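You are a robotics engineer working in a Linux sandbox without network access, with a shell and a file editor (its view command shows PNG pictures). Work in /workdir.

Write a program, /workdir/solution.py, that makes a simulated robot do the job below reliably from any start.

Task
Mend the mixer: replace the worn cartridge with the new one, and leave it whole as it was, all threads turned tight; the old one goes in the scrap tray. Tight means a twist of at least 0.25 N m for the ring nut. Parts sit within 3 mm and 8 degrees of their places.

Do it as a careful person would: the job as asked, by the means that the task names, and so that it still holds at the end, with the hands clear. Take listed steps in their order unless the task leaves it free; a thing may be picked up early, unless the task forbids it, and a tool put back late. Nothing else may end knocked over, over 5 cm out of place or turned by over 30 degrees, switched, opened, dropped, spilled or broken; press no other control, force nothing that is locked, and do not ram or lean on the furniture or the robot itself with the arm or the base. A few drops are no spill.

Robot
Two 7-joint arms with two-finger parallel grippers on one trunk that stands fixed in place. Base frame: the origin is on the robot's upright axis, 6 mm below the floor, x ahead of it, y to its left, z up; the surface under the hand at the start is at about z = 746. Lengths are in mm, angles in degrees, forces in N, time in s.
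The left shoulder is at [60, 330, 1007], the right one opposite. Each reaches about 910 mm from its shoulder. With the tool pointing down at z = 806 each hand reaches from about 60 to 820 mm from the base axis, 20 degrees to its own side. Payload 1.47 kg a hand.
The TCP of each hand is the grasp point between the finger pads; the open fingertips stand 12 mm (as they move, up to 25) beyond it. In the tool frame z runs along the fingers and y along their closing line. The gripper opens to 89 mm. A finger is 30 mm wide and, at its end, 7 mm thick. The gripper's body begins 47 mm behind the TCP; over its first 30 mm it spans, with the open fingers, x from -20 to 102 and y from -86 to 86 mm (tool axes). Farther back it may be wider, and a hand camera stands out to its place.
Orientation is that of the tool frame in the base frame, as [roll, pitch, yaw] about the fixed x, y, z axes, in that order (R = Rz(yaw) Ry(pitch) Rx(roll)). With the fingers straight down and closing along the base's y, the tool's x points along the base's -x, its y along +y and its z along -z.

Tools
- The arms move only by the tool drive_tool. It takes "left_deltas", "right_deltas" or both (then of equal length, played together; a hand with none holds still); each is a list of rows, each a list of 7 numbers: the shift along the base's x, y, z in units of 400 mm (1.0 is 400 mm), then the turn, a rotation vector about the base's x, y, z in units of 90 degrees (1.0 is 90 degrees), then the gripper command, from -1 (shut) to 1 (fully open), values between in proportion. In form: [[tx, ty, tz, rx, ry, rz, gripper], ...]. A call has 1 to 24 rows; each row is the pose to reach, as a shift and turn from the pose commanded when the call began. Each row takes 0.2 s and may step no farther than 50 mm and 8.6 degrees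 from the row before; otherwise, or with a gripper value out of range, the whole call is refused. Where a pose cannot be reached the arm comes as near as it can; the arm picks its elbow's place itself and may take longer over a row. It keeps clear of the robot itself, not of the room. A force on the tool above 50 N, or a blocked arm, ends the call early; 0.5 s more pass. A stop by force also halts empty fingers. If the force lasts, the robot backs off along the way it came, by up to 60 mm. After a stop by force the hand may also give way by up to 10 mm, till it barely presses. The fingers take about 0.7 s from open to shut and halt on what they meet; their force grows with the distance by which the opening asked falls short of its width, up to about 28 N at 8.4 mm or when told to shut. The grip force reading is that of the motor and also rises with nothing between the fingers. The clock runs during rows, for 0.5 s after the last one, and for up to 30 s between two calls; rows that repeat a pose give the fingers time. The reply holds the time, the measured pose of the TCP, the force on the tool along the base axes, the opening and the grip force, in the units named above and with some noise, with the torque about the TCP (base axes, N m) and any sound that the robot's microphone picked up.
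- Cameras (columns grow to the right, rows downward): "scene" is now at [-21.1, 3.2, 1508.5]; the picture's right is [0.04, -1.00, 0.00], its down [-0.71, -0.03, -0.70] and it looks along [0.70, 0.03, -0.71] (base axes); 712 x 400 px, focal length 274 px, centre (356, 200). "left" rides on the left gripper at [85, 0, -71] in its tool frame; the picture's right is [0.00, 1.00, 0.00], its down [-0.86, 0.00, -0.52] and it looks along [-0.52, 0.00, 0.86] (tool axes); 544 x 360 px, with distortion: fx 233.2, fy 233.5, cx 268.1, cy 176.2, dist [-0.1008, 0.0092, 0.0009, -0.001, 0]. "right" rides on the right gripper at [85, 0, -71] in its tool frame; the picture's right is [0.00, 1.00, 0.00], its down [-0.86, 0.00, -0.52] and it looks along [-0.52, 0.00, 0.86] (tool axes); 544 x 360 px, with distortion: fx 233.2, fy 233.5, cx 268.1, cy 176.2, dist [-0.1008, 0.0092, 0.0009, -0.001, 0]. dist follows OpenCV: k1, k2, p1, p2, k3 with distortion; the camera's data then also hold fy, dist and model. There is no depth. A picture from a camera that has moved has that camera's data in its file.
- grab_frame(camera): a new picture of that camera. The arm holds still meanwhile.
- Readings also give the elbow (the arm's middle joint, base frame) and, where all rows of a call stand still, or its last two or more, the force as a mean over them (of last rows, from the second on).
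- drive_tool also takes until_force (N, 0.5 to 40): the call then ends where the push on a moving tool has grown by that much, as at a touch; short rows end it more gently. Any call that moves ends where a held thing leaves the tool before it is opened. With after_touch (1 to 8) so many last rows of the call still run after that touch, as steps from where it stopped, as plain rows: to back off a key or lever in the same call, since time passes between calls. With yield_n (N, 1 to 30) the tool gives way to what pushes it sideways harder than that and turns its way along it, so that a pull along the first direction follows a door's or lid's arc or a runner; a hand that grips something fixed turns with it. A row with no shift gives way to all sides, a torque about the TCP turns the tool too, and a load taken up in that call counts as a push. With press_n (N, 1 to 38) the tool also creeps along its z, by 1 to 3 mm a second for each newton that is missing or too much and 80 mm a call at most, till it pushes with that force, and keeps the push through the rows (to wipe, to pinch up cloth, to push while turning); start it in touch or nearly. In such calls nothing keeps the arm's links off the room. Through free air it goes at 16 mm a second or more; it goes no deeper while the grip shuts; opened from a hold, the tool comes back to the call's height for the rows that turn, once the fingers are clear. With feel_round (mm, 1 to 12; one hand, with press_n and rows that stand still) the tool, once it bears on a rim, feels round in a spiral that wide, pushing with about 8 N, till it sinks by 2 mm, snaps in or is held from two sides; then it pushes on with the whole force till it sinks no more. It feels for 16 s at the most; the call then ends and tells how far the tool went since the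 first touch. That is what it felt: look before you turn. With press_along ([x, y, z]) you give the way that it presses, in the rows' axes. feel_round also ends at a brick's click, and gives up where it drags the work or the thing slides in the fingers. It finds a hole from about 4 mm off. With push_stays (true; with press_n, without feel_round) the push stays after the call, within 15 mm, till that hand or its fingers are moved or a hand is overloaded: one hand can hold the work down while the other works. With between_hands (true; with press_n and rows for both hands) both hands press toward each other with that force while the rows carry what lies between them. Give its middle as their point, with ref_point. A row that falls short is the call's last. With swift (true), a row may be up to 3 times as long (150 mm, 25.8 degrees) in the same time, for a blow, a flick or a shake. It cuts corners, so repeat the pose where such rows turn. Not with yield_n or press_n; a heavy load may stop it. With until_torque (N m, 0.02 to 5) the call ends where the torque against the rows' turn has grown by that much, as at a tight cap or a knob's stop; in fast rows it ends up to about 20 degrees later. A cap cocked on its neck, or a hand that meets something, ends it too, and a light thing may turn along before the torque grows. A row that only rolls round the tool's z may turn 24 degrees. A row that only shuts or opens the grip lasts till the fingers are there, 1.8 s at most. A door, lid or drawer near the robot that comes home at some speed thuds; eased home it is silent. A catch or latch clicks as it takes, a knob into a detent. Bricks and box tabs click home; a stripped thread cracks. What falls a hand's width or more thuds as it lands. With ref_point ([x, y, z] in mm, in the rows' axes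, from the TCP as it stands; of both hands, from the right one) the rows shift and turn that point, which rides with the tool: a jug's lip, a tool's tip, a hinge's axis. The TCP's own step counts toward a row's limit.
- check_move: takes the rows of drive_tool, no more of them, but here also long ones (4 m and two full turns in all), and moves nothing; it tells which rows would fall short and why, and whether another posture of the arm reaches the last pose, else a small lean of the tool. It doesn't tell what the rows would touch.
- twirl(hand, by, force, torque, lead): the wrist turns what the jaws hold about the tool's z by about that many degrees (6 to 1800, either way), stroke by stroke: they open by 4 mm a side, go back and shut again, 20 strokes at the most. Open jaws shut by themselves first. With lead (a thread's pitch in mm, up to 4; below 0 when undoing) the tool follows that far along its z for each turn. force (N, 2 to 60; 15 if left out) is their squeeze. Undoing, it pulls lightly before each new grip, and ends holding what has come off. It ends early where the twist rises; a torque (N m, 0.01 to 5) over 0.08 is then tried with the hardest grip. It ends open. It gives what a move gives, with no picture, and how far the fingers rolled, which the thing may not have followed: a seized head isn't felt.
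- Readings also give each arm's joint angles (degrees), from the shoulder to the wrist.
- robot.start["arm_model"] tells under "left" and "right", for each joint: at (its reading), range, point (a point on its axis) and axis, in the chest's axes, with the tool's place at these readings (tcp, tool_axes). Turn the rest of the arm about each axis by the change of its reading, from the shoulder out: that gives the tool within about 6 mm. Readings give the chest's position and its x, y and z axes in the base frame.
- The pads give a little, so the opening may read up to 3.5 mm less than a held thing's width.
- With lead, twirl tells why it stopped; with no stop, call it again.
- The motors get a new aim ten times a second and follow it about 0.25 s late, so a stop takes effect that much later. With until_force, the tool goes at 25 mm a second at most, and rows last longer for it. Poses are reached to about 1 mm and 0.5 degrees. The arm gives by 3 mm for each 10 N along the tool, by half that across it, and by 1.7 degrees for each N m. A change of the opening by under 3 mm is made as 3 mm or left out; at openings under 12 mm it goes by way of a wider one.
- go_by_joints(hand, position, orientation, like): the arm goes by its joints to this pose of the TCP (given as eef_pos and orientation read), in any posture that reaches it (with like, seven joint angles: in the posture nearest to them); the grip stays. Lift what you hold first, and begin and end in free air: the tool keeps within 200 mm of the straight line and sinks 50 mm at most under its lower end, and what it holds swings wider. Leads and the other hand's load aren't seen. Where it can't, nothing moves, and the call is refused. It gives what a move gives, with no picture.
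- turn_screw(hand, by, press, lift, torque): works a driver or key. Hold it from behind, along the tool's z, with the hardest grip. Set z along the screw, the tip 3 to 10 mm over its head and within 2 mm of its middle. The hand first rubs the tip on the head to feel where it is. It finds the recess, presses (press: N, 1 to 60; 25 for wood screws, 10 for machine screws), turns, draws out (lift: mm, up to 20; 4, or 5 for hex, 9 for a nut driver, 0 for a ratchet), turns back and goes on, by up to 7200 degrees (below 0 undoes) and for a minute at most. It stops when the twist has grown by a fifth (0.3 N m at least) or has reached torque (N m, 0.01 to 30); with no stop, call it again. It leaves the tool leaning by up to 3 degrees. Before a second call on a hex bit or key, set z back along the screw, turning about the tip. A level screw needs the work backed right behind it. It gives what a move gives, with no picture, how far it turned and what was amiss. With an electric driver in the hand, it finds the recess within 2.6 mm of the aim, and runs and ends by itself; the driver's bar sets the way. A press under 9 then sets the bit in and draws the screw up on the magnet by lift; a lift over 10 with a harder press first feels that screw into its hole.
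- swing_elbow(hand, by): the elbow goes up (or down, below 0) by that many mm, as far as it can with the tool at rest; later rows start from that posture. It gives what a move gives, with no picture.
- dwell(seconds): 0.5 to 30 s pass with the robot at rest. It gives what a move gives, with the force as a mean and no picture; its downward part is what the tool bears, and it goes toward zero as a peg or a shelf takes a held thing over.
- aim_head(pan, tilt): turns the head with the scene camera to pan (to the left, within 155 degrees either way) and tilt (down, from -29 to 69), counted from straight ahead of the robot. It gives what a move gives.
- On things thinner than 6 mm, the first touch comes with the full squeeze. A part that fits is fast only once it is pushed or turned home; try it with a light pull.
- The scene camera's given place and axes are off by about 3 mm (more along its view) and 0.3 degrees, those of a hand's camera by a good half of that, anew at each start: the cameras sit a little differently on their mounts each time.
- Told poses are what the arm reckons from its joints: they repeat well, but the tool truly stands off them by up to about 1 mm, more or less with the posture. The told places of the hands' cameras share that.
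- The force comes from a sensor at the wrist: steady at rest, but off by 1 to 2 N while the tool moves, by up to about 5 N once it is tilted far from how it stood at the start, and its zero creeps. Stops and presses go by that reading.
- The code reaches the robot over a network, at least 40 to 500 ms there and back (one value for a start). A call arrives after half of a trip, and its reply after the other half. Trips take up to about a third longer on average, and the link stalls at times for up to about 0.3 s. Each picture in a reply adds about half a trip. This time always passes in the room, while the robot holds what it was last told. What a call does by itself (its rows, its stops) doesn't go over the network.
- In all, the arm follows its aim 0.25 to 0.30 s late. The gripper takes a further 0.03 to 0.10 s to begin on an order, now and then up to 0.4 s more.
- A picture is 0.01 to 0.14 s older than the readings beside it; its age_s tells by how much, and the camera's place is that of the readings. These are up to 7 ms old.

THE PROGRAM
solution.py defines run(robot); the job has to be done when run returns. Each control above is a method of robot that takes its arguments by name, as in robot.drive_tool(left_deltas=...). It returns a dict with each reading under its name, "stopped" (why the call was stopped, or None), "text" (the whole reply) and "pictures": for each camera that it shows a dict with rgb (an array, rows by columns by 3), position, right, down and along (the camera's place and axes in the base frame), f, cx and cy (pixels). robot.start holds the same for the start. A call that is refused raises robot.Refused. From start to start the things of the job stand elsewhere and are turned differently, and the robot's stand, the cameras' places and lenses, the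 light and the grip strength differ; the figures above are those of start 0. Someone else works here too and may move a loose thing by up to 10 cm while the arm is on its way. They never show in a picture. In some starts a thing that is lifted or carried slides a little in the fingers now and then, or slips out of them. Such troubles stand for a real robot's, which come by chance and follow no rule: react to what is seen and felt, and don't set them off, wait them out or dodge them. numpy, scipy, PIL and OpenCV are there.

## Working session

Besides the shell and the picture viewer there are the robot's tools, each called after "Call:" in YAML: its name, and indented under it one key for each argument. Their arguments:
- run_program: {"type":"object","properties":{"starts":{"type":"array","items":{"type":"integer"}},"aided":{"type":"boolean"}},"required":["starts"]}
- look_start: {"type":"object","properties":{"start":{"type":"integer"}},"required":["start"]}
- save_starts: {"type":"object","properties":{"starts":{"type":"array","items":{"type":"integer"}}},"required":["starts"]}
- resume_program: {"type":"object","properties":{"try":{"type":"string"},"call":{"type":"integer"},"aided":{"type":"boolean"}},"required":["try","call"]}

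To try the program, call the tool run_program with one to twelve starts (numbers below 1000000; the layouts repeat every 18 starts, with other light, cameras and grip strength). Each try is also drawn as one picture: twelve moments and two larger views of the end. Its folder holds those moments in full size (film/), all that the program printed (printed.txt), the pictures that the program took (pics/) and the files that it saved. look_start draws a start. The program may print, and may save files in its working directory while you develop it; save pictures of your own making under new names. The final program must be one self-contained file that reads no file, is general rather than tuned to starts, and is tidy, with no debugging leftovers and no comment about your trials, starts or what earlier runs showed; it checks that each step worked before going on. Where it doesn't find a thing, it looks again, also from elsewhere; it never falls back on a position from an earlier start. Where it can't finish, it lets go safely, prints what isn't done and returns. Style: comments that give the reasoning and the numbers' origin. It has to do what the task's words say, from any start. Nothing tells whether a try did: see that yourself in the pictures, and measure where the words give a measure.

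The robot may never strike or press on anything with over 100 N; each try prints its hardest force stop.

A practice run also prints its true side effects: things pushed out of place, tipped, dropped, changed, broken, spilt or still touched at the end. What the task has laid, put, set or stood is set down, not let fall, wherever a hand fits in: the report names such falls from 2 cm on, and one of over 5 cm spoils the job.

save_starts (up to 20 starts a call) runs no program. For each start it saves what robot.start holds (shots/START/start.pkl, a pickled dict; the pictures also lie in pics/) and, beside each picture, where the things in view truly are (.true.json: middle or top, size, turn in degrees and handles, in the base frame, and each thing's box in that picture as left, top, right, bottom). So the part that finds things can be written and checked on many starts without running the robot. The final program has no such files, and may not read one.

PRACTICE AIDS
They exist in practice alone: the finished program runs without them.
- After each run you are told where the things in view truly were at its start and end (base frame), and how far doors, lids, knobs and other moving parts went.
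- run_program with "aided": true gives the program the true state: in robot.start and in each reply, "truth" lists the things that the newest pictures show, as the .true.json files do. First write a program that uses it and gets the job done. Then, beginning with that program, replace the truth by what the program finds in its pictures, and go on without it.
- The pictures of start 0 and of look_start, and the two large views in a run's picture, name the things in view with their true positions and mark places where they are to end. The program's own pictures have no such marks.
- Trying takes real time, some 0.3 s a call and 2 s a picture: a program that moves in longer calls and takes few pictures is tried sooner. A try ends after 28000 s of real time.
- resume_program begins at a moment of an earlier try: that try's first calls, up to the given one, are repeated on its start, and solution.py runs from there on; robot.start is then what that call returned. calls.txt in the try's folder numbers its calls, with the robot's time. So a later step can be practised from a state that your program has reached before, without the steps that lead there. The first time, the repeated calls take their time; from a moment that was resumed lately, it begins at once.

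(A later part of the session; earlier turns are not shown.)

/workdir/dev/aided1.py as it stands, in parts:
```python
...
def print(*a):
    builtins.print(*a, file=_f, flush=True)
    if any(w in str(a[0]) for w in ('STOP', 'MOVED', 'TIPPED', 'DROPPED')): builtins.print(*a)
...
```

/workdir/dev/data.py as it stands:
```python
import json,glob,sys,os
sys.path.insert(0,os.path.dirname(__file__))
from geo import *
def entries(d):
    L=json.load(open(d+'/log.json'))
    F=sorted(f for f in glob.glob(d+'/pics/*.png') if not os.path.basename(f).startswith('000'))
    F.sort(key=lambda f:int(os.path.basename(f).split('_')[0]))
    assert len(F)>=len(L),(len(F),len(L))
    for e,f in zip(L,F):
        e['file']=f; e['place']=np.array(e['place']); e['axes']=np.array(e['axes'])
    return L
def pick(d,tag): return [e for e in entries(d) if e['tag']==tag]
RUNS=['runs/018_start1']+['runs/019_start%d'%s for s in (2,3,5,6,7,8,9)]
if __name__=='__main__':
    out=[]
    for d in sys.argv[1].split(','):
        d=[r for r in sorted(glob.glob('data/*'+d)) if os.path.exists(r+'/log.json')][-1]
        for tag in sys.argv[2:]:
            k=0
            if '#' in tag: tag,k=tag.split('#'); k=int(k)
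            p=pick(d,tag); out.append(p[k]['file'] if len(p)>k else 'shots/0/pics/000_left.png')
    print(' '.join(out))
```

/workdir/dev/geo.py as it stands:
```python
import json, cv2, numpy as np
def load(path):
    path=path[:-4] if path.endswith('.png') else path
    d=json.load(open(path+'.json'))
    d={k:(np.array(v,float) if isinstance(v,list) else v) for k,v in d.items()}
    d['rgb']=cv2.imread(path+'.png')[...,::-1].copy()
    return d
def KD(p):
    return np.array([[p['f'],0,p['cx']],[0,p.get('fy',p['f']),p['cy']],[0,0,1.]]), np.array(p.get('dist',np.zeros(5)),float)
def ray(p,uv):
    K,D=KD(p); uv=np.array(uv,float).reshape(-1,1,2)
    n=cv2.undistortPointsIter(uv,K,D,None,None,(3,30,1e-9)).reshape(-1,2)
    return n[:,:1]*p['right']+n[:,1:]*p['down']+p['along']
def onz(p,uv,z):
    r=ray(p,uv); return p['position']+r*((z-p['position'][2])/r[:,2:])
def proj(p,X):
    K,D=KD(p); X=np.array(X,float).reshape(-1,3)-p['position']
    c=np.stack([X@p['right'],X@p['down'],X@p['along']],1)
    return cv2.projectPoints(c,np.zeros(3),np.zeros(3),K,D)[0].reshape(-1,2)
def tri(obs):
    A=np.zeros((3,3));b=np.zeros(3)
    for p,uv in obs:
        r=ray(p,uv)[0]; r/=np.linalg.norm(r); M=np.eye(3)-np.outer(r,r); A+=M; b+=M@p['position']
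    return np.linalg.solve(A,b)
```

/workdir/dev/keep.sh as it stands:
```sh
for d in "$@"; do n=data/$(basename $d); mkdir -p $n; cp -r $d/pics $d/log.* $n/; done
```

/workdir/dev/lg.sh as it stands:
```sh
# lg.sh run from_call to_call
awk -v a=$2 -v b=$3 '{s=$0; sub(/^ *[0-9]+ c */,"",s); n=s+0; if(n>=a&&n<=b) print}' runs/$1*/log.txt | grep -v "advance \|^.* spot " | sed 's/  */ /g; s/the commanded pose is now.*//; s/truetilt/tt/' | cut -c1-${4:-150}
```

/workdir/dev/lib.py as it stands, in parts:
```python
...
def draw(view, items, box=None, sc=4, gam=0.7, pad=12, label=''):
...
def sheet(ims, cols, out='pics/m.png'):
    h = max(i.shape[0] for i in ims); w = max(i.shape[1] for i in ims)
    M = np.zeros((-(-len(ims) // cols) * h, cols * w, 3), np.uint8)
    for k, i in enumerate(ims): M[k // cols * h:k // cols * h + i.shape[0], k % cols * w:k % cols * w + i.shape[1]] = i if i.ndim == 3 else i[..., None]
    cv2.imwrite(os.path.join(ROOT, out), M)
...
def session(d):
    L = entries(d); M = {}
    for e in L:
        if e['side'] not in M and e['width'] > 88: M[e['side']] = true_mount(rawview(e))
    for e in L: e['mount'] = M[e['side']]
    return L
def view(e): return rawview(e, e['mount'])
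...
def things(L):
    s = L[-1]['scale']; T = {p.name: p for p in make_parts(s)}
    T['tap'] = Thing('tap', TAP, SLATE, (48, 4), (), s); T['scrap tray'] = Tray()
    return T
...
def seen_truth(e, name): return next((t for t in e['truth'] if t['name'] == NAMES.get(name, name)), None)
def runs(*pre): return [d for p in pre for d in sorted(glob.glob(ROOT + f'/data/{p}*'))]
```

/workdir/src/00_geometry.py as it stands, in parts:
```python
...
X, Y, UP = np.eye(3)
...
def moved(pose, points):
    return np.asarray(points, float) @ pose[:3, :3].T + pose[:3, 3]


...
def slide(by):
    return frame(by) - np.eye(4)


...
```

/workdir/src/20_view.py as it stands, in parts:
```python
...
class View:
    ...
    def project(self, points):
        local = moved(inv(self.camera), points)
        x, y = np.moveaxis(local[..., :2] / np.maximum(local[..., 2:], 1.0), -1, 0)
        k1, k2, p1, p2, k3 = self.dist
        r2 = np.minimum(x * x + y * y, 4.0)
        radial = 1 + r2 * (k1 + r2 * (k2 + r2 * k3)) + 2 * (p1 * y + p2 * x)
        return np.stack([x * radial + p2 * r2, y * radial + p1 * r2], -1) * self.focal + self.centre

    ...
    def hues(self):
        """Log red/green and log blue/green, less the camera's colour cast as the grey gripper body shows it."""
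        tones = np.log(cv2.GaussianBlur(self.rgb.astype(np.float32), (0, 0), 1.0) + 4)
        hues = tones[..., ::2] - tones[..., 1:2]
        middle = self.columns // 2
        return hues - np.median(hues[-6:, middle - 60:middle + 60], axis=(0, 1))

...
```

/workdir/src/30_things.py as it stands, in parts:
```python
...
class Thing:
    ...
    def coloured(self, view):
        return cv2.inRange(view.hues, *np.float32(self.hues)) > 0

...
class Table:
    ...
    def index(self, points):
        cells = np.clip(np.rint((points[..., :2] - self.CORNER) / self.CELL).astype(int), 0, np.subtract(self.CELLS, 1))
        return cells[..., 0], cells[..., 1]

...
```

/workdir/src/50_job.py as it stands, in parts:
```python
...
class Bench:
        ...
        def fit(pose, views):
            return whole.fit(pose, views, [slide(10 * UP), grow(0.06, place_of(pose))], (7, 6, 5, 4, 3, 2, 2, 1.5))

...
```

```bash
cd /workdir && python3 dev/brief.py 032
```

```text
== 032_start180 Stopped: the worn cartridge is not to be found. Not done: worn cartridge to the tray; new cartridge to the tap; ring nut to the tap; stop ring to the tap; dome to the tap; lever to the tap.  714 c227 p56  END cpu 161
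 360 c121 p16 DROPPED n worn cartridge [ 677.7 -137.2 869.2] h158.6 t1.6
 398 c131 p20 confirm worn cartridge False 
 430 c140 p24 find worn cartridge None m0.48 [ 725.4 -117.4 762.9] h-141.3 t90.0 ERR [-1.5 1.3 1.2] yaw 1.7 truetilt 90 (26s cpu)
 483 c156 p28 confirm worn cartridge False 
 517 c165 p32 confirm worn cartridge False 
 554 c176 p36 confirm worn cartridge False 
 566 c180 p38 confirm worn cartridge False 
 612 c194 p44 confirm worn cartridge False 
 656 c207 p50 confirm worn cartridge False 
 704 c223 p56 confirm worn cartridge False 
 704 c223 p56 find worn cartridge RAISED Trouble('the worn cartridge is not to be found')
 704 c223 p56 push_out worn cartridge RAISED Trouble('the worn cartridge is not to be found')
 704 c223 p56 rearrange worn cartridge RAISED Trouble('the worn cartridge is not to be found')
 704 c223 p56 advance worn cartridge RAISED Trouble('the worn cartridge is not to be found')
 704 c223 p56 bring worn cartridge RAISED Trouble('the worn cartridge is not to be found')
== 032_start181 Stopped: the stop ring does not get to the tap. Not done: stop ring to the tap; dome to the tap; lever to the tap. 2383 c1095 p277  END cpu 190
 196 c 87 p16 find stop ring None m0.89 [571.5 192.1 741.5] h-177.9 t0.0 ERR [-0.5 0.1 -0.4] yaw -41.9 truetilt 0 
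 346 c128 p18 DROPPED n worn cartridge [610.1 -80.7 815.4] h159.6 t2.9
 378 c138 p22 find worn cartridge None m0.75 [612.6 -85.1 745. ] h151.8 t0.4 ERR [-0.5 -0.1 -1.2] yaw -0.2 truetilt 0 (15s cpu)
 404 c151 p24 DROPPED v worn cartridge [ 520.3 -149.6 832.4] h140.9 t81.6
 438 c162 p28 find worn cartridge None m0.59 [ 520.3 -143.5 741.5] h-163.0 t0.0 ERR [-1.1 -2.9 -0.7] yaw 91.0 truetilt 0 (9s cpu)
 451 c166 p29 check worn cartridge True m0.77 [ 521. -142.5 741.5] h-165.7 t0.0 ERR [-0.4 -1.9 -0.7] yaw 88.3 truetilt 0 
 455 c169 p30 check worn cartridge True m0.72 [ 520.6 -142.4 741.5] h-163.2 t0.0 ERR [-0.8 -1.8 -0.7] yaw 90.8 truetilt 0 
 465 c177 p31 regard worn cartridge m0.75 d[-0.2 -0.1 -0. ] rot[ 0. 0. -1.5] ERR [-0.4 -1.5 -0. ] yaw 90.2 truetilt 0 
 473 c182 p33 check worn cartridge True m0.70 [611.4 -83. 745. ] h-153.2 t0.0 ERR [-0.9 -1.6 -1.2] yaw 91.8 truetilt 0 
 495 c197 p35 DROPPED n new cartridge [687.8 93.5 872.7] h146.1 t11.0
 520 c208 p39 find new cartridge None m0.56 [707.3 48.4 759.2] h41.3 t95.9 ERR [ 0.8 1. -5.6] yaw -90.7 truetilt 90 
 564 c225 p43 find new cartridge None m0.51 [707.6 49.2 758.8] h-138.3 t90.0 ERR [-1. -0.2 -2.2] yaw 89.7 truetilt 90 
 564 c225 p43 push_out new cartridge None 
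 578 c229 p44 check new cartridge True m0.51 [706.6 47.4 758.8] h-137.0 t90.0 ERR [-1.3 -1.5 -2.2] yaw 91.0 truetilt 90 
 583 c232 p45 check new cartridge False m0.51 [706.6 47.4 758.8] h-137.0 t90.0 ERR [ 0.7 0.5 -1.2] yaw 90.0 truetilt 91 
 606 c242 p49 find new cartridge None m0.53 [705. 45.2 758.8] h-76.6 t90.0 ERR [ 0.8 -0.1 -3.7] yaw 150.4 truetilt 90 
 606 c242 p49 pick_up new cartridge False 
 612 c245 p50 check new cartridge True m0.52 [704.4 45.5 758.8] h-75.8 t90.0 ERR [ 0.5 0.6 -3.7] yaw 151.2 truetilt 90 
 616 c248 p51 check new cartridge True m0.41 [704.8 45.2 758.8] h-75.6 t90.0 ERR [-0. -0.6 -3.7] yaw 151.4 truetilt 90 
 630 c257 p52 regard new cartridge m0.60 d[ 0.5 0.3 -2.9] rot[-14.8 3.2 0.6] ERR [ 0.2 -1.5 -1.7] yaw -75.4 truetilt 91 
 638 c262 p53 check new cartridge True m0.40 [484.1 -60.8 761.7] h162.8 t90.0 ERR [ 1.1 -0.2 -0.7] yaw 150.8 truetilt 90 
 651 c267 p54 check new cartridge True m0.54 [481.6 -59.6 761.7] h165.6 t90.0 ERR [-1.1 -0.8 -0.7] yaw 153.6 truetilt 90 
 655 c270 p55 check new cartridge True m0.57 [479.5 -61.7 761.7] h164.2 t90.0 ERR [-3.4 -2. -0.7] yaw 152.2 truetilt 90 
 667 c279 p56 regard new cartridge m0.74 d[-2.9 -0.2 1.8] rot[ 21.7 -1.2 -11.2] ERR [-2.8 -1.4 -1.8] yaw 175.6 truetilt 1 
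 667 c279 p56 set_down new cartridge False 
 670 c281 p57 regard new cartridge m0.79 d[-0. 0. 0.] rot[ 2.7 0. -1.4] ERR [-2.7 -1.5 -2.4] yaw 178.1 truetilt 1 
 676 c286 p58 check new cartridge True m0.70 [405.8 74.6 741.5] h38.7 t0.0 ERR [-0.1 0.5 -0.7] yaw 4.7 truetilt 0 
 707 c303 p60 DROPPED v new cartridge [470.5 11.8 837.6] h-97.3 t86.6
 730 c313 p64 find new cartridge None m0.63 [433.5 37.8 758.9] h179.0 t95.1 ERR [-0.9 0.5 -3.5] yaw 92.0 truetilt 90 
 736 c316 p65 check new cartridge True m0.61 [432. 34.5 758.9] h176.3 t95.1 ERR [-0.6 -2.8 -3.5] yaw 89.3 truetilt 90 
 740 c319 p66 check new cartridge True m0.41 [432.8 35.3 758.9] h-3.0 t95.1 ERR [ 2.7 -2.2 -3.1] yaw -90.0 truetilt 91 
 750 c326 p66 grasp new cartridge False dw 10.2 F 0.1 
 773 c336 p70 find new cartridge None m0.61 [430.1 35.7 758.3] h168.6 t90.8 ERR [-1. 0.1 -1.4] yaw 92.6 truetilt 91 
 773 c336 p70 pick_up new cartridge False 
 784 c340 p71 check new cartridge True m0.54 [428.5 35.7 758.3] h165.6 t90.8 ERR [-0.8 -0.3 -1.4] yaw 89.6 truetilt 91 
 788 c343 p72 check new cartridge True m0.61 [428.4 35.9 758.3] h159.7 t90.8 ERR [ 0.1 -0.3 0.3] yaw 83.7 truetilt 91 
 798 c350 p72 grasp new cartridge False dw 10.2 F 0.2 
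 821 c360 p76 find new cartridge None m0.60 [429. 35.9 757.8] h167.2 t90.6 ERR [-1.2 0.2 -1.7] yaw 91.2 truetilt 91 
 821 c360 p76 pick_up new cartridge False 
 831 c364 p77 check new cartridge True m0.57 [428.4 36. 757.8] h165.4 t90.6 ERR [-0.8 0. -1.7] yaw 89.4 truetilt 91 
 835 c367 p78 check new cartridge True m0.54 [428. 35.8 757.8] h165.2 t90.6 ERR [-1. -0.2 -1.7] yaw 89.2 truetilt 91 
 862 c380 p79 regard new cartridge m0.34 d[ 0.4 -0.2 0. ] rot[-0.3 0. -0.4] ERR [-2.5 1.4 0. ] yaw 27.5 truetilt 8 
 886 c394 p82 DROPPED n new cartridge [584.5 114.6 869.8] h173.1 t0.4
 912 c405 p86 find new cartridge None m0.54 [509.3 65.9 758.8] h-109.9 t90.0 ERR [0.8 0.5 1.3] yaw -176.9 truetilt 90 
 958 c422 p90 find new cartridge None m0.55 [466.5 70.3 758.8] h44.5 t90.0 ERR [ 1.1 -1.4 -1.7] yaw -28.5 truetilt 90 
 958 c422 p90 push_out new cartridge None (4s cpu)
1001 c439 p94 find new cartridge None m0.63 [467.4 71.5 758.2] h-14.7 t90.8 ERR [ 2.2 -0.3 -1.3] yaw -87.7 truetilt 90 
1001 c439 p94 push_out new cartridge None 
1048 c457 p98 find new cartridge None m0.47 [451.5 56.2 758.8] h-77.6 t90.0 ERR [0.6 0.1 1.3] yaw -178.6 truetilt 91 
1048 c457 p98 push_out new cartridge None 
1067 c463 p99 check new cartridge True m0.72 [449.5 56.6 758.8] h-80.5 t90.0 ERR [0.4 1. 1.3] yaw 178.5 truetilt 91 
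1071 c466 p100 check new cartridge True m0.64 [448.9 54.1 758.8] h8.6 t90.0 ERR [ 1.9 -1.3 -0.2] yaw -92.4 truetilt 91 
1081 c473 p100 grasp new cartridge False dw 10.6 F 0.0 
1108 c484 p104 find new cartridge None m0.54 [452. 56.7 757.7] h-166.5 t90.4 ERR [-1. 0.1 -1.5] yaw 91.5 truetilt 91 
1108 c484 p104 pick_up new cartridge False 
1114 c487 p105 check new cartridge True m0.69 [450.6 54.3 757.7] h-169.3 t90.4 ERR [-0.6 -1.8 -1.5] yaw 88.7 truetilt 91 
1118 c490 p106 check new cartridge True m0.58 [453.3 47.1 757.7] h-167.0 t90.4 ERR [ 0.6 -9.4 -1.5] yaw 91.0 truetilt 91 
1118 c490 p106 pick_up new cartridge False 
1126 c493 p107 check new cartridge False m0.58 [453.3 47.1 757.7] h-167.0 t90.4 ERR [ 0.6 -9.4 -1.5] yaw 91.0 truetilt 91 
1148 c503 p111 find new cartridge None m0.55 [451.9 56.8 758.8] h74.8 t90.0 ERR [ 0.2 0.6 -1.7] yaw -27.2 truetilt 91 
1148 c503 p111 pick_up new cartridge False 
1154 c506 p112 check new cartridge True m0.74 [450.8 56.4 758.8] h73.2 t90.0 ERR [ 0.1 0.4 -1.7] yaw -28.8 truetilt 91 
1158 c509 p113 check new cartridge True m0.67 [451.3 54.8 758.8] h72.9 t90.0 ERR [ 0.7 -1.2 -1.7] yaw -29.1 truetilt 91 
1175 c519 p114 regard new cartridge m0.67 d[ 0.2 -0.2 0.4] rot[-11.2 4.3 6.7] ERR [2.6 1.6 6.9] yaw -57.6 truetilt 1 
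1179 c521 p114 set_down new cartridge False 
1184 c523 p115 regard new cartridge m0.69 d[-9.1 -0.3 5.2] rot[-16.6 -5.9 9.5] ERR [-1.5 1.1 -4. ] yaw -77.2 truetilt 5 
1192 c528 p116 check new cartridge True m0.78 [469.4 -60.4 741.5] h-160.0 t0.0 ERR [-2. 0.1 -0.7] yaw -88.0 truetilt 0 
1196 c530 p117 pick_up new cartridge False 
1196 c530 p117 bring new cartridge RAISED Trouble('the new cartridge does not get to the tap')
1217 c543 p119 DROPPED h new cartridge [679.4 137.4 867.1] h-178.0 t0.3
1243 c554 p123 find new cartridge None m0.78 [679.2 137.3 833.5] h-177.7 t2.1 ERR [-1. 0.1 -2.7] yaw -0.7 truetilt 2 (4s cpu)
1305 c598 p126 pick_up ring nut False 
1319 c609 p128 DROPPED n ring nut [623.5 143.9 906.9] h-177.9 t6.6
1343 c619 p132 find ring nut None m0.94 [628.7 210.6 742.4] h-177.9 t6.8 ERR [-0.4 0.5 -4. ] yaw -17.9 truetilt 9 (5s cpu)
1350 c622 p133 check ring nut True m0.75 [627.8 210.7 742.4] h-177.9 t6.8 ERR [-1.4 0.6 -4. ] yaw -17.9 truetilt 9 
1353 c625 p134 check ring nut True m0.64 [627. 210.7 742.4] h-177.9 t6.8 ERR [-2.2 0.6 -4. ] yaw -17.9 truetilt 9 
1369 c635 p134 DROPPED v ring nut [519.5 189.6 833.2] h114.9 t67.5
1395 c645 p138 find ring nut None m0.72 [520.3 239.7 756.8] h114.9 t180.0 ERR [-0.7 -0.3 -0.9] yaw 42.9 truetilt 180 (4s cpu)
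1444 c667 p141 hand_over ring nut None 
1497 c694 p145 DROPPED v ring nut [469. 159.3 828.6] h108.8 t58.8
1520 c704 p149 find ring nut None m0.91 [471.1 143.1 741.5] h108.8 t0.0 ERR [-0.9 0.1 -0.9] yaw 139.8 truetilt 0 
1545 c719 p151 DROPPED h ring nut [679.6 137.5 902.4] h-177.8 t0.4
1570 c729 p155 find ring nut None m0.72 [679.7 137.1 834.3] h-177.8 t0.0 ERR [-0.3 0.1 -2.1] yaw 139.2 truetilt 0 (6s cpu)
1724 c756 p159 check stop ring False m0.81 [571.9 192.2 741.5] h-177.9 t0.0 ERR [-0.1 0.2 -0.4] yaw -41.9 truetilt 0 
1746 c766 p163 find stop ring None m0.95 [571.4 192.4 741.5] h-177.9 t0.0 ERR [-0.6 0.4 -0.4] yaw -41.9 truetilt 0 
1746 c766 p163 pick_up stop ring False 
1757 c773 p165 check stop ring False m0.84 [571.6 192.4 741.5] h-177.9 t0.0 ERR [-0.4 0.4 -0.4] yaw -41.9 truetilt 0 
1778 c783 p169 find stop ring None m0.92 [571.6 192.5 741.5] h-177.9 t0.0 ERR [-0.4 0.5 -0.4] yaw -41.9 truetilt 0 
1778 c783 p169 pick_up stop ring False 
1790 c790 p171 check stop ring False m0.79 [572. 192.5 741.5] h-177.9 t0.0 ERR [-0. 0.5 -0.4] yaw -41.9 truetilt 0 
1811 c800 p175 find stop ring None m0.95 [571.5 192.4 741.5] h-177.9 t0.0 ERR [-0.5 0.4 -0.4] yaw -41.9 truetilt 0 
1811 c800 p175 pick_up stop ring False 
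1822 c807 p177 check stop ring False m0.83 [572. 192.3 741.5] h-177.9 t0.0 ERR [ 0. 0.3 -0.4] yaw -41.9 truetilt 0 
1844 c817 p181 find stop ring None m0.92 [571.5 192.3 741.5] h-177.9 t0.0 ERR [-0.5 0.3 -0.4] yaw -41.9 truetilt 0 
1844 c817 p181 pick_up stop ring False 
1855 c824 p183 check stop ring False m0.81 [571.6 192.4 741.5] h-177.9 t0.0 ERR [-0.4 0.4 -0.4] yaw -41.9 truetilt 0 
1876 c834 p187 find stop ring None m0.95 [571.5 192.4 741.5] h-177.9 t0.0 ERR [-0.5 0.4 -0.4] yaw -41.9 truetilt 0 
1876 c834 p187 pick_up stop ring False 
1888 c841 p189 check stop ring False m0.81 [571.7 192.3 741.5] h-177.9 t0.0 ERR [-0.3 0.3 -0.4] yaw -41.9 truetilt 0 
1909 c851 p193 find stop ring None m0.95 [571.6 192.6 741.5] h-177.9 t0.0 ERR [-0.4 0.6 -0.4] yaw -41.9 truetilt 0 
1909 c851 p193 pick_up stop ring False 
1920 c858 p195 check stop ring False m0.81 [571.8 192.3 741.5] h-177.9 t0.0 ERR [-0.2 0.3 -0.4] yaw -41.9 truetilt 0 
1942 c868 p199 find stop ring None m0.95 [571.7 192.6 741.5] h-177.9 t0.0 ERR [-0.3 0.6 -0.4] yaw -41.9 truetilt 0 
1942 c868 p199 pick_up stop ring False 
1953 c875 p201 check stop ring False m0.85 [571.9 192.6 741.5] h-177.9 t0.0 ERR [-0.1 0.6 -0.4] yaw -41.9 truetilt 0 
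1975 c885 p205 find stop ring None m0.95 [571.7 192.7 741.5] h-177.9 t0.0 ERR [-0.3 0.7 -0.4] yaw -41.9 truetilt 0 
1975 c885 p205 pick_up stop ring False 
1986 c892 p207 check stop ring False m0.77 [571.8 192.4 741.5] h-177.9 t0.0 ERR [-0.2 0.4 -0.4] yaw -41.9 truetilt 0 
2008 c902 p211 find stop ring None m0.95 [571.9 192.4 741.5] h-177.9 t0.0 ERR [-0.1 0.4 -0.4] yaw -41.9 truetilt 0 
2008 c902 p211 pick_up stop ring False 
2019 c909 p213 check stop ring False m0.82 [571.8 192.6 741.5] h-177.9 t0.0 ERR [-0.2 0.6 -0.4] yaw -41.9 truetilt 0 
2040 c919 p217 find stop ring None m0.95 [571.8 192.3 741.5] h-177.9 t0.0 ERR [-0.2 0.3 -0.4] yaw -41.9 truetilt 0 
2040 c919 p217 pick_up stop ring False 
2052 c926 p219 check stop ring False m0.80 [571.9 192.8 741.5] h-177.9 t0.0 ERR [-0.1 0.8 -0.4] yaw -41.9 truetilt 0 
2073 c936 p223 find stop ring None m0.91 [571.8 192.3 741.5] h-177.9 t0.0 ERR [-0.2 0.3 -0.4] yaw -41.9 truetilt 0 
2073 c936 p223 pick_up stop ring False 
2084 c943 p225 check stop ring False m0.82 [571.9 192.3 741.5] h-177.9 t0.0 ERR [-0.1 0.3 -0.4] yaw -41.9 truetilt 0 
2106 c953 p229 find stop ring None m0.95 [571.8 192.3 741.5] h-177.9 t0.0 ERR [-0.2 0.3 -0.4] yaw -41.9 truetilt 0 
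2106 c953 p229 pick_up stop ring False 
2117 c960 p231 check stop ring False m0.83 [571.9 192.6 741.5] h-177.9 t0.0 ERR [-0.1 0.6 -0.4] yaw -41.9 truetilt 0 
2139 c970 p235 find stop ring None m0.95 [571.9 192.4 741.5] h-177.9 t0.0 ERR [-0.1 0.4 -0.4] yaw -41.9 truetilt 0 
2139 c970 p235 pick_up stop ring False 
2150 c977 p237 check stop ring False m0.80 [571.9 192.6 741.5] h-177.9 t0.0 ERR [-0.1 0.6 -0.4] yaw -41.9 truetilt 0 
2172 c987 p241 find stop ring None m0.97 [571.7 192.3 741.5] h-177.9 t0.0 ERR [-0.3 0.3 -0.4] yaw -41.9 truetilt 0 
2172 c987 p241 pick_up stop ring False 
2183 c994 p243 check stop ring False m0.83 [571.6 192.5 741.5] h-177.9 t0.0 ERR [-0.4 0.5 -0.4] yaw -41.9 truetilt 0 
2205 c1004 p247 find stop ring None m0.96 [571.9 192.5 741.5] h-177.9 t0.0 ERR [-0.1 0.5 -0.4] yaw -41.9 truetilt 0 
2205 c1004 p247 pick_up stop ring False 
2216 c1011 p249 check stop ring False m0.83 [571.7 192.5 741.5] h-177.9 t0.0 ERR [-0.3 0.5 -0.4] yaw -41.9 truetilt 0 
2238 c1021 p253 find stop ring None m0.93 [571.8 192.2 741.5] h-177.9 t0.0 ERR [-0.2 0.2 -0.4] yaw -41.9 truetilt 0 
2238 c1021 p253 pick_up stop ring False 
2249 c1028 p255 check stop ring False m0.85 [571.9 192.4 741.5] h-177.9 t0.0 ERR [-0.1 0.4 -0.4] yaw -41.9 truetilt 0 
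2271 c1038 p259 find stop ring None m0.93 [571.8 192.2 741.5] h-177.9 t0.0 ERR [-0.2 0.2 -0.4] yaw -41.9 truetilt 0 
2271 c1038 p259 pick_up stop ring False 
2283 c1046 p261 check stop ring False m0.83 [572. 192.5 741.5] h-177.9 t0.0 ERR [-0. 0.5 -0.4] yaw -41.9 truetilt 0 
2304 c1056 p265 find stop ring None m0.92 [571.8 192.3 741.5] h-177.9 t0.0 ERR [-0.2 0.3 -0.4] yaw -41.9 truetilt 0 
2304 c1056 p265 pick_up stop ring False 
2316 c1063 p267 check stop ring False m0.83 [572. 192.5 741.5] h-177.9 t0.0 ERR [ 0. 0.5 -0.4] yaw -41.9 truetilt 0 
2337 c1073 p271 find stop ring None m0.96 [571.9 192.5 741.5] h-177.9 t0.0 ERR [-0.1 0.5 -0.4] yaw -41.9 truetilt 0 
2337 c1073 p271 pick_up stop ring False 
2349 c1080 p273 check stop ring False m0.84 [572. 192.6 741.5] h-177.9 t0.0 ERR [-0. 0.6 -0.4] yaw -41.9 truetilt 0 
2370 c1090 p277 find stop ring None m0.93 [571.8 192.4 741.5] h-177.9 t0.0 ERR [-0.2 0.4 -0.4] yaw -41.9 truetilt 0 
2370 c1090 p277 pick_up stop ring False 
2370 c1090 p277 bring stop ring RAISED Trouble('the stop ring does not get to the tap')
== 032_start182 Stopped: no hand can get at the new cartridge. Not done: new cartridge to the tap; ring nut to the tap; stop ring to the tap; dome to the tap; lever to the tap.  646 c229 p47  END cpu 126
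 383 c120 p16 DROPPED n worn cartridge [564.5 53.8 894.5] h139.8 t4.9
 409 c130 p20 find worn cartridge None m0.73 [580. 78.7 737.5] h159.6 t0.0 ERR [-0.3 0.1 -2.6] yaw -1.4 truetilt 0 (5s cpu)
 425 c137 p22 check worn cartridge True m0.57 [579.4 80.6 737.5] h165.2 t0.0 ERR [-0.9 2. -2.6] yaw 4.2 truetilt 0 
 440 c145 p22 DROPPED v worn cartridge [519.7 16.8 840.7] h-178.4 t92.7
 467 c155 p26 find worn cartridge None m0.59 [388.8 20.8 750.9] h-117.5 t88.0 ERR [0.7 0.4 2.5] yaw 146.5 truetilt 90 
 478 c159 p27 check worn cartridge True m0.50 [388.3 20.7 750.9] h-118.2 t88.0 ERR [0.6 0.3 2.5] yaw 145.8 truetilt 90 
 483 c162 p28 check worn cartridge False m0.50 [388.3 20.7 750.9] h-118.2 t88.0 ERR [0.6 0.3 2.5] yaw 145.8 truetilt 90 
 514 c172 p32 find worn cartridge None m0.48 [389.4 20.5 753.4] h-82.6 t90.0 ERR [1. 0.2 3.8] yaw -178.6 truetilt 90 (9s cpu)
 514 c172 p32 pick_up worn cartridge False (9s cpu)
 524 c176 p33 check worn cartridge True m0.47 [389.1 20. 753.4] h-83.6 t90.0 ERR [ 1.3 -0.3 3.8] yaw -179.6 truetilt 90 
 529 c179 p34 check worn cartridge True m0.41 [389.7 20.2 753.4] h-82.7 t90.0 ERR [ 1.3 -0.2 3.8] yaw -178.7 truetilt 90 
 538 c183 p35 regard worn cartridge m0.55 d[ 0. -0.1 -1.9] rot[-18.1 4.3 0.6] ERR [-0.1 1.7 2.7] yaw -76.3 truetilt 91 
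 549 c189 p37 check worn cartridge False m0.48 [606.1 52. 756.9] h4.9 t90.0 ERR [ 2.3 -2.9 3.3] yaw 176.9 truetilt 91 
 576 c199 p41 find worn cartridge None m0.58 [603.9 58.8 756. ] h85.7 t89.8 ERR [0.4 1.7 2.5] yaw -102.3 truetilt 91 (5s cpu)
 606 c215 p43 DROPPED n new cartridge [699.5 121.5 859.1] h-176.7 t5.3
 634 c225 p47 find new cartridge None m0.59 [680.6 140.6 753.4] h-144.0 t90.0 ERR [ 0.5 0.2 -3.6] yaw 91.0 truetilt 90 (5s cpu)
 634 c225 p47 push_out new cartridge RAISED Trouble('no hand can get at the new cartridge')
 634 c225 p47 rearrange new cartridge RAISED Trouble('no hand can get at the new cartridge')
 634 c225 p47 advance new cartridge RAISED Trouble('no hand can get at the new cartridge')
 634 c225 p47 bring new cartridge RAISED Trouble('no hand can get at the new cartridge')
```

```bash
cd /workdir; sh dev/lg.sh 032_start181 745 757 200; grep -c "force" runs/032_start181/log.txt; grep "said" runs/032_start181/log.txt | grep -v "rolled\|left the tool" | sed 's/  */ /g' | cut -c1-170 | head -8; sh dev/lg.sh 032_start182 182 190; grep -n "^75[0-6] " runs/032_start181/log.joints; sed -n 752,757p runs/032_start181/calls.txt | cut -c1-250
```

```text
1640 c745 p156 sink True gap 3.4 
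1715 c748 p156 said: fingers rolled: 1029.0 | strokes: 8 | stopped: the twist at the wrist rose to the torque asked for
1715 c748 p156 tighten ring nut True 
1716 c750 p157 rise 0.00 score 55 next 15
1716 c750 p157 seated ring nut True 
1716 c750 p157 put_on ring nut True 
1716 c750 p157 bring ring nut None (25s cpu)
1716 c750 p157 plan stop ring left cost 8 side 110 lean 0 -> [679.6 137.4 846.4] h-177.9 t0.0 
1722 c753 p158 check stop ring True m0.81 [571.9 192.2 741.5] h-177.9 t0.0 ERR [-0.1 0.2 -0.4] yaw -41.9 tt 0 
1724 c755 p158 sink False 
1724 c756 p159 check stop ring False m0.81 [571.9 192.2 741.5] h-177.9 t0.0 ERR [-0.1 0.2 -0.4] yaw -41.9 tt 0 
15
 111 c 34 p 8 said: heard: pop
 143 c 55 p10 said: heard: pop
 345 c127 p18 said: heard: thud
 494 c196 p35 said: heard: thud
 742 c320 p66 said: stopped in row 7 (left hand): the force on the tool passed its limit at 62 N (the readings are from after the stop); the commanded pose is now the mea
 743 c321 p66 said: stopped in row 3 (left hand): the force on the tool passed its limit at 50 N (the readings are from after the stop); the commanded pose is now the mea
 745 c322 p66 said: stopped in row 6 (left hand): the force on the tool passed its limit at 59 N (the readings are from after the stop); the commanded pose is now the mea
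 746 c323 p66 said: stopped in row 3 (left hand): the force on the tool passed its limit at 67 N (the readings are from after the stop); the commanded pose is now the mea
 538 c183 p35 regard worn cartridge m0.55 d[ 0. -0.1 -1.9] rot[-18.1 4.3 0.6] ERR [-0.1 1.7 2.7] yaw -76.3 tt 91 
 538 c183 p35 check scrap tray True m0.48 [570.4 49.3 737.5] h94.6 t0.0 ERR [ 2.4 0.3 15.5] yaw -90.4 tt 0 
 546 c185 p35 sink True gap 21.1 
 546 c186 p36 check scrap tray True m0.48 [570.6 49.5 737.5] h94.7 t0.0 ERR [ 2.6 0.5 15.5] yaw -90.3 tt 0 
 549 c189 p37 check worn cartridge False m0.48 [606.1 52. 756.9] h4.9 t90.0 ERR [ 2.3 -2.9 3.3] yaw 176.9 tt 91 
594:751 left 571.0 192.0 798.0 0 | -0.0 25.0 16.0 114.0 -10.0 41.0 -46.0 | 0.0 41.0 -53.0 195.0
595:752 left 571.0 192.0 798.0 0 | -0.0 25.0 16.0 114.0 -10.0 41.0 -46.0 | -0.0 41.0 -53.0 195.0
596:754 left 572.0 192.0 783.0 0 | 0.0 28.0 16.0 114.0 -11.0 40.0 -45.0 | -0.0 40.0 -53.0 193.0
597:755 left 572.0 192.0 770.0 0 | 0.0 29.0 15.0 114.0 -12.0 38.0 -45.0 | -0.0 38.0 -53.0 194.0
752 1721.5 s drive_tool
753 1721.6 s grab_frame
754 1722.8 s drive_tool
755 1724.4 s drive_tool
756 1724.4 s grab_frame
757 1728.2 s drive_tool
```

```bash
cd /workdir && cat > dev/t17.py <<'E'
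from lib import *
# hue at the circle for all pictures where the thing is near
import collections
R=collections.defaultdict(list)
for d in runs(*sys.argv[2:]):
    L=session(d); T=things(L)[sys.argv[1]]
    for k,e in enumerate(L[:-1]):
        if T.name in e['tag'].split('/')[-1] and not e['load'] and T.name in L[k+1]['poses'] and ('pick_up' in e['tag'].split('/')[-1] or 'set_down' in e['tag'].split('/')[-1]) and k<170:
            v=view(e); P=np.array(L[k+1]['poses'][T.name]); ix=v.index(v.project(moved(P,T.circle)))
            sh=T.coloured(v)[ix].mean()
            if sh<0.35: print(d[-12:],k,e['side'],'share %.2f'%sh,np.median(v.hues[ix],0),np.median(v.rgb[ix],0),'body',np.median(v.rgb[-6:,212:332],axis=(0,1)),'m %.2f'%T.shape.fit(P,[v],[slide(5*X),slide(5*Y)])[1])
            else: R['h'].append(np.median(v.hues[ix],0))
print(len(R['h']),np.percentile(R['h'],[0,5,50,95,100],axis=0).T)
E
for n in "stop ring" "ring nut" "worn cartridge" "new cartridge" dome lever; do echo $n; python3 dev/t17.py "$n" 028 031 032 | tail -12; done
```

```text
stop ring
031_start174 43 left share 0.00 [-0.07  0.03] [87. 78. 71.] body [97.  83.  67.5] m 0.00
031_start178 58 right share 0.22 [ 0.98 -0.57] [79.5 23.   6. ] body [103. 102.  86.] m 0.87
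031_start178 59 right share 0.19 [ 0.86 -0.55] [42.5 14.   5. ] body [79. 81. 72.] m 0.79
031_start178 61 right share 0.00 [ 1.06 -0.42] [121.5  42.   26. ] body [159. 174. 176.] m 0.87
67 [[ 0.    0.52  0.72  0.96  0.97]
 [-0.3  -0.28  0.04  0.15  0.21]]
ring nut
031_start174 35 left share 0.00 [-0.    0.02] [112.  99.  79.] body [112. 100.  79.] m 0.00
031_start176 34 left share 0.00 [-0.01  0.02] [112. 101.  95.] body [108.  96.  89.] m 0.00
031_start177 25 left share 0.00 [ 0.05 -0.05] [122.5  95.5  67.5] body [102.  83.  62.] m 0.03
032_start181 128 left share 0.00 [ 0.14 -0.28] [96. 81. 51.] body [92. 89. 75.] m 0.00
032_start181 134 left share 0.00 [-0. -0.] [105. 105.  92.] body [104. 104.  91.] m 0.00
032_start181 145 left share 0.00 [ 0.08 -0.2 ] [108.5 105.   73. ] body [113. 108.  91.] m 0.12
032_start181 151 left share 0.00 [ 0.13 -0.02] [103.  88.  73.] body [103. 101.  86.] m 0.00
62 [[ 0.04  0.06  0.17  0.26  0.38]
 [-1.46 -1.08 -0.77 -0.54 -0.46]]
worn cartridge
032_start181 24 left share 0.16 [ 0.02 -0.04] [98.5 93.5 74.5] body [109. 106.  89.] m 0.01
032_start182 22 left share 0.00 [ 0.11 -0.01] [106.5  90.   78. ] body [104.  94.  83.] m 0.05
41 [[ 0.05  0.06  0.21  0.25  0.27]
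 [-0.38 -0.29 -0.23 -0.13 -0.09]]
new cartridge
032_start181 35 left share 0.00 [-0.01  0.  ] [107. 107.  93.] body [119. 118. 102.] m 0.00
032_start181 60 left share 0.00 [ 0.13 -0.23] [103.   88.5  58. ] body [98. 97. 81.] m 0.01
032_start181 82 left share 0.00 [ 0.01 -0.01] [154.5 153.  136.5] body [155. 155. 140.] m 0.00
032_start181 119 left share 0.00 [ 0.11 -0.24] [96. 83. 53.] body [110. 106.  89.] m 0.00
032_start182 43 left share 0.00 [ 0.05 -0.08] [91.  81.  65.5] body [116. 112. 102.] m 0.00
76 [[-0.9  -0.76 -0.55 -0.3  -0.17]
 [ 0.37  0.5   0.62  0.87  0.91]]
dome
43 [[-0.16 -0.11 -0.06 -0.03 -0.03]
 [ 0.03  0.04  0.08  0.14  0.14]]
lever
028_start148 37 left share 0.00 [ 0.09 -0.21] [173. 138. 102.] body [128. 113. 102.] m 0.00
028_start150 41 left share 0.00 [ 0.06 -0.12] [120. 112.  92.] body [103. 102.  93.] m 0.00
031_start175 40 left share 0.00 [ 0.15 -0.22] [102.  74.  50.] body [95. 80. 68.] m 0.01
42 [[-0.18 -0.12 -0.06 -0.03  0.04]
 [-0.09  0.08  0.12  0.17  0.18]]
```

```bash
cd /workdir && cat > dev/t18.py <<'E'
from lib import *
# raw + overlay at the pose logged next: NAME run:k,k ...
A,B=[],[]
for a in sys.argv[2:]:
    d,ks=a.split(':'); L=session(runs(d)[0])
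    for k in map(int,ks.split(',')):
        e=L[k]; T=things(L)[sys.argv[1]]; v=view(e)
        j=k+1
        while j<len(L)-1 and L[j]['tag']==e['tag'] and 'confirm' in e['tag']: j+=1
        n=L[min(j,len(L)-1)]; P=np.array(n['poses'][T.name])
        if e['load']==T.name: P=v.tool@inv(np.array(e['grip']))
        t=seen_truth(e,T.name)
        c=np.array(t['centre']) if t else moved(P,T.tall/2*UP)
        q=v.project(c); h=max(T.radius*1.6,np.ptp(T.shape.points,axis=0).max()*0.7)*233/norm(c-v.eye)*float(os.environ.get('Z',1.0))
        kw=dict(box=np.array((q[0]-h,q[1]-h,q[0]+h,q[1]+h)),sc=300/(2*h),label=f'{d[-3:]} {k} {t and t.get("tilt")}')
        A+=[draw(v,[],**kw)]; B+=[draw(v,[(T.shape,P)],**kw)]
ims=[]
for i in range(0,len(A),5): ims+=(A[i:i+5]+[A[0]*0]*5)[:5]+(B[i:i+5]+[A[0]*0]*5)[:5]
sheet(ims,5)
E
python3 dev/t18.py "new cartridge" 032_start181:38,39,45,54,55,63,65,66,72,100
```

```text
(no output)
```

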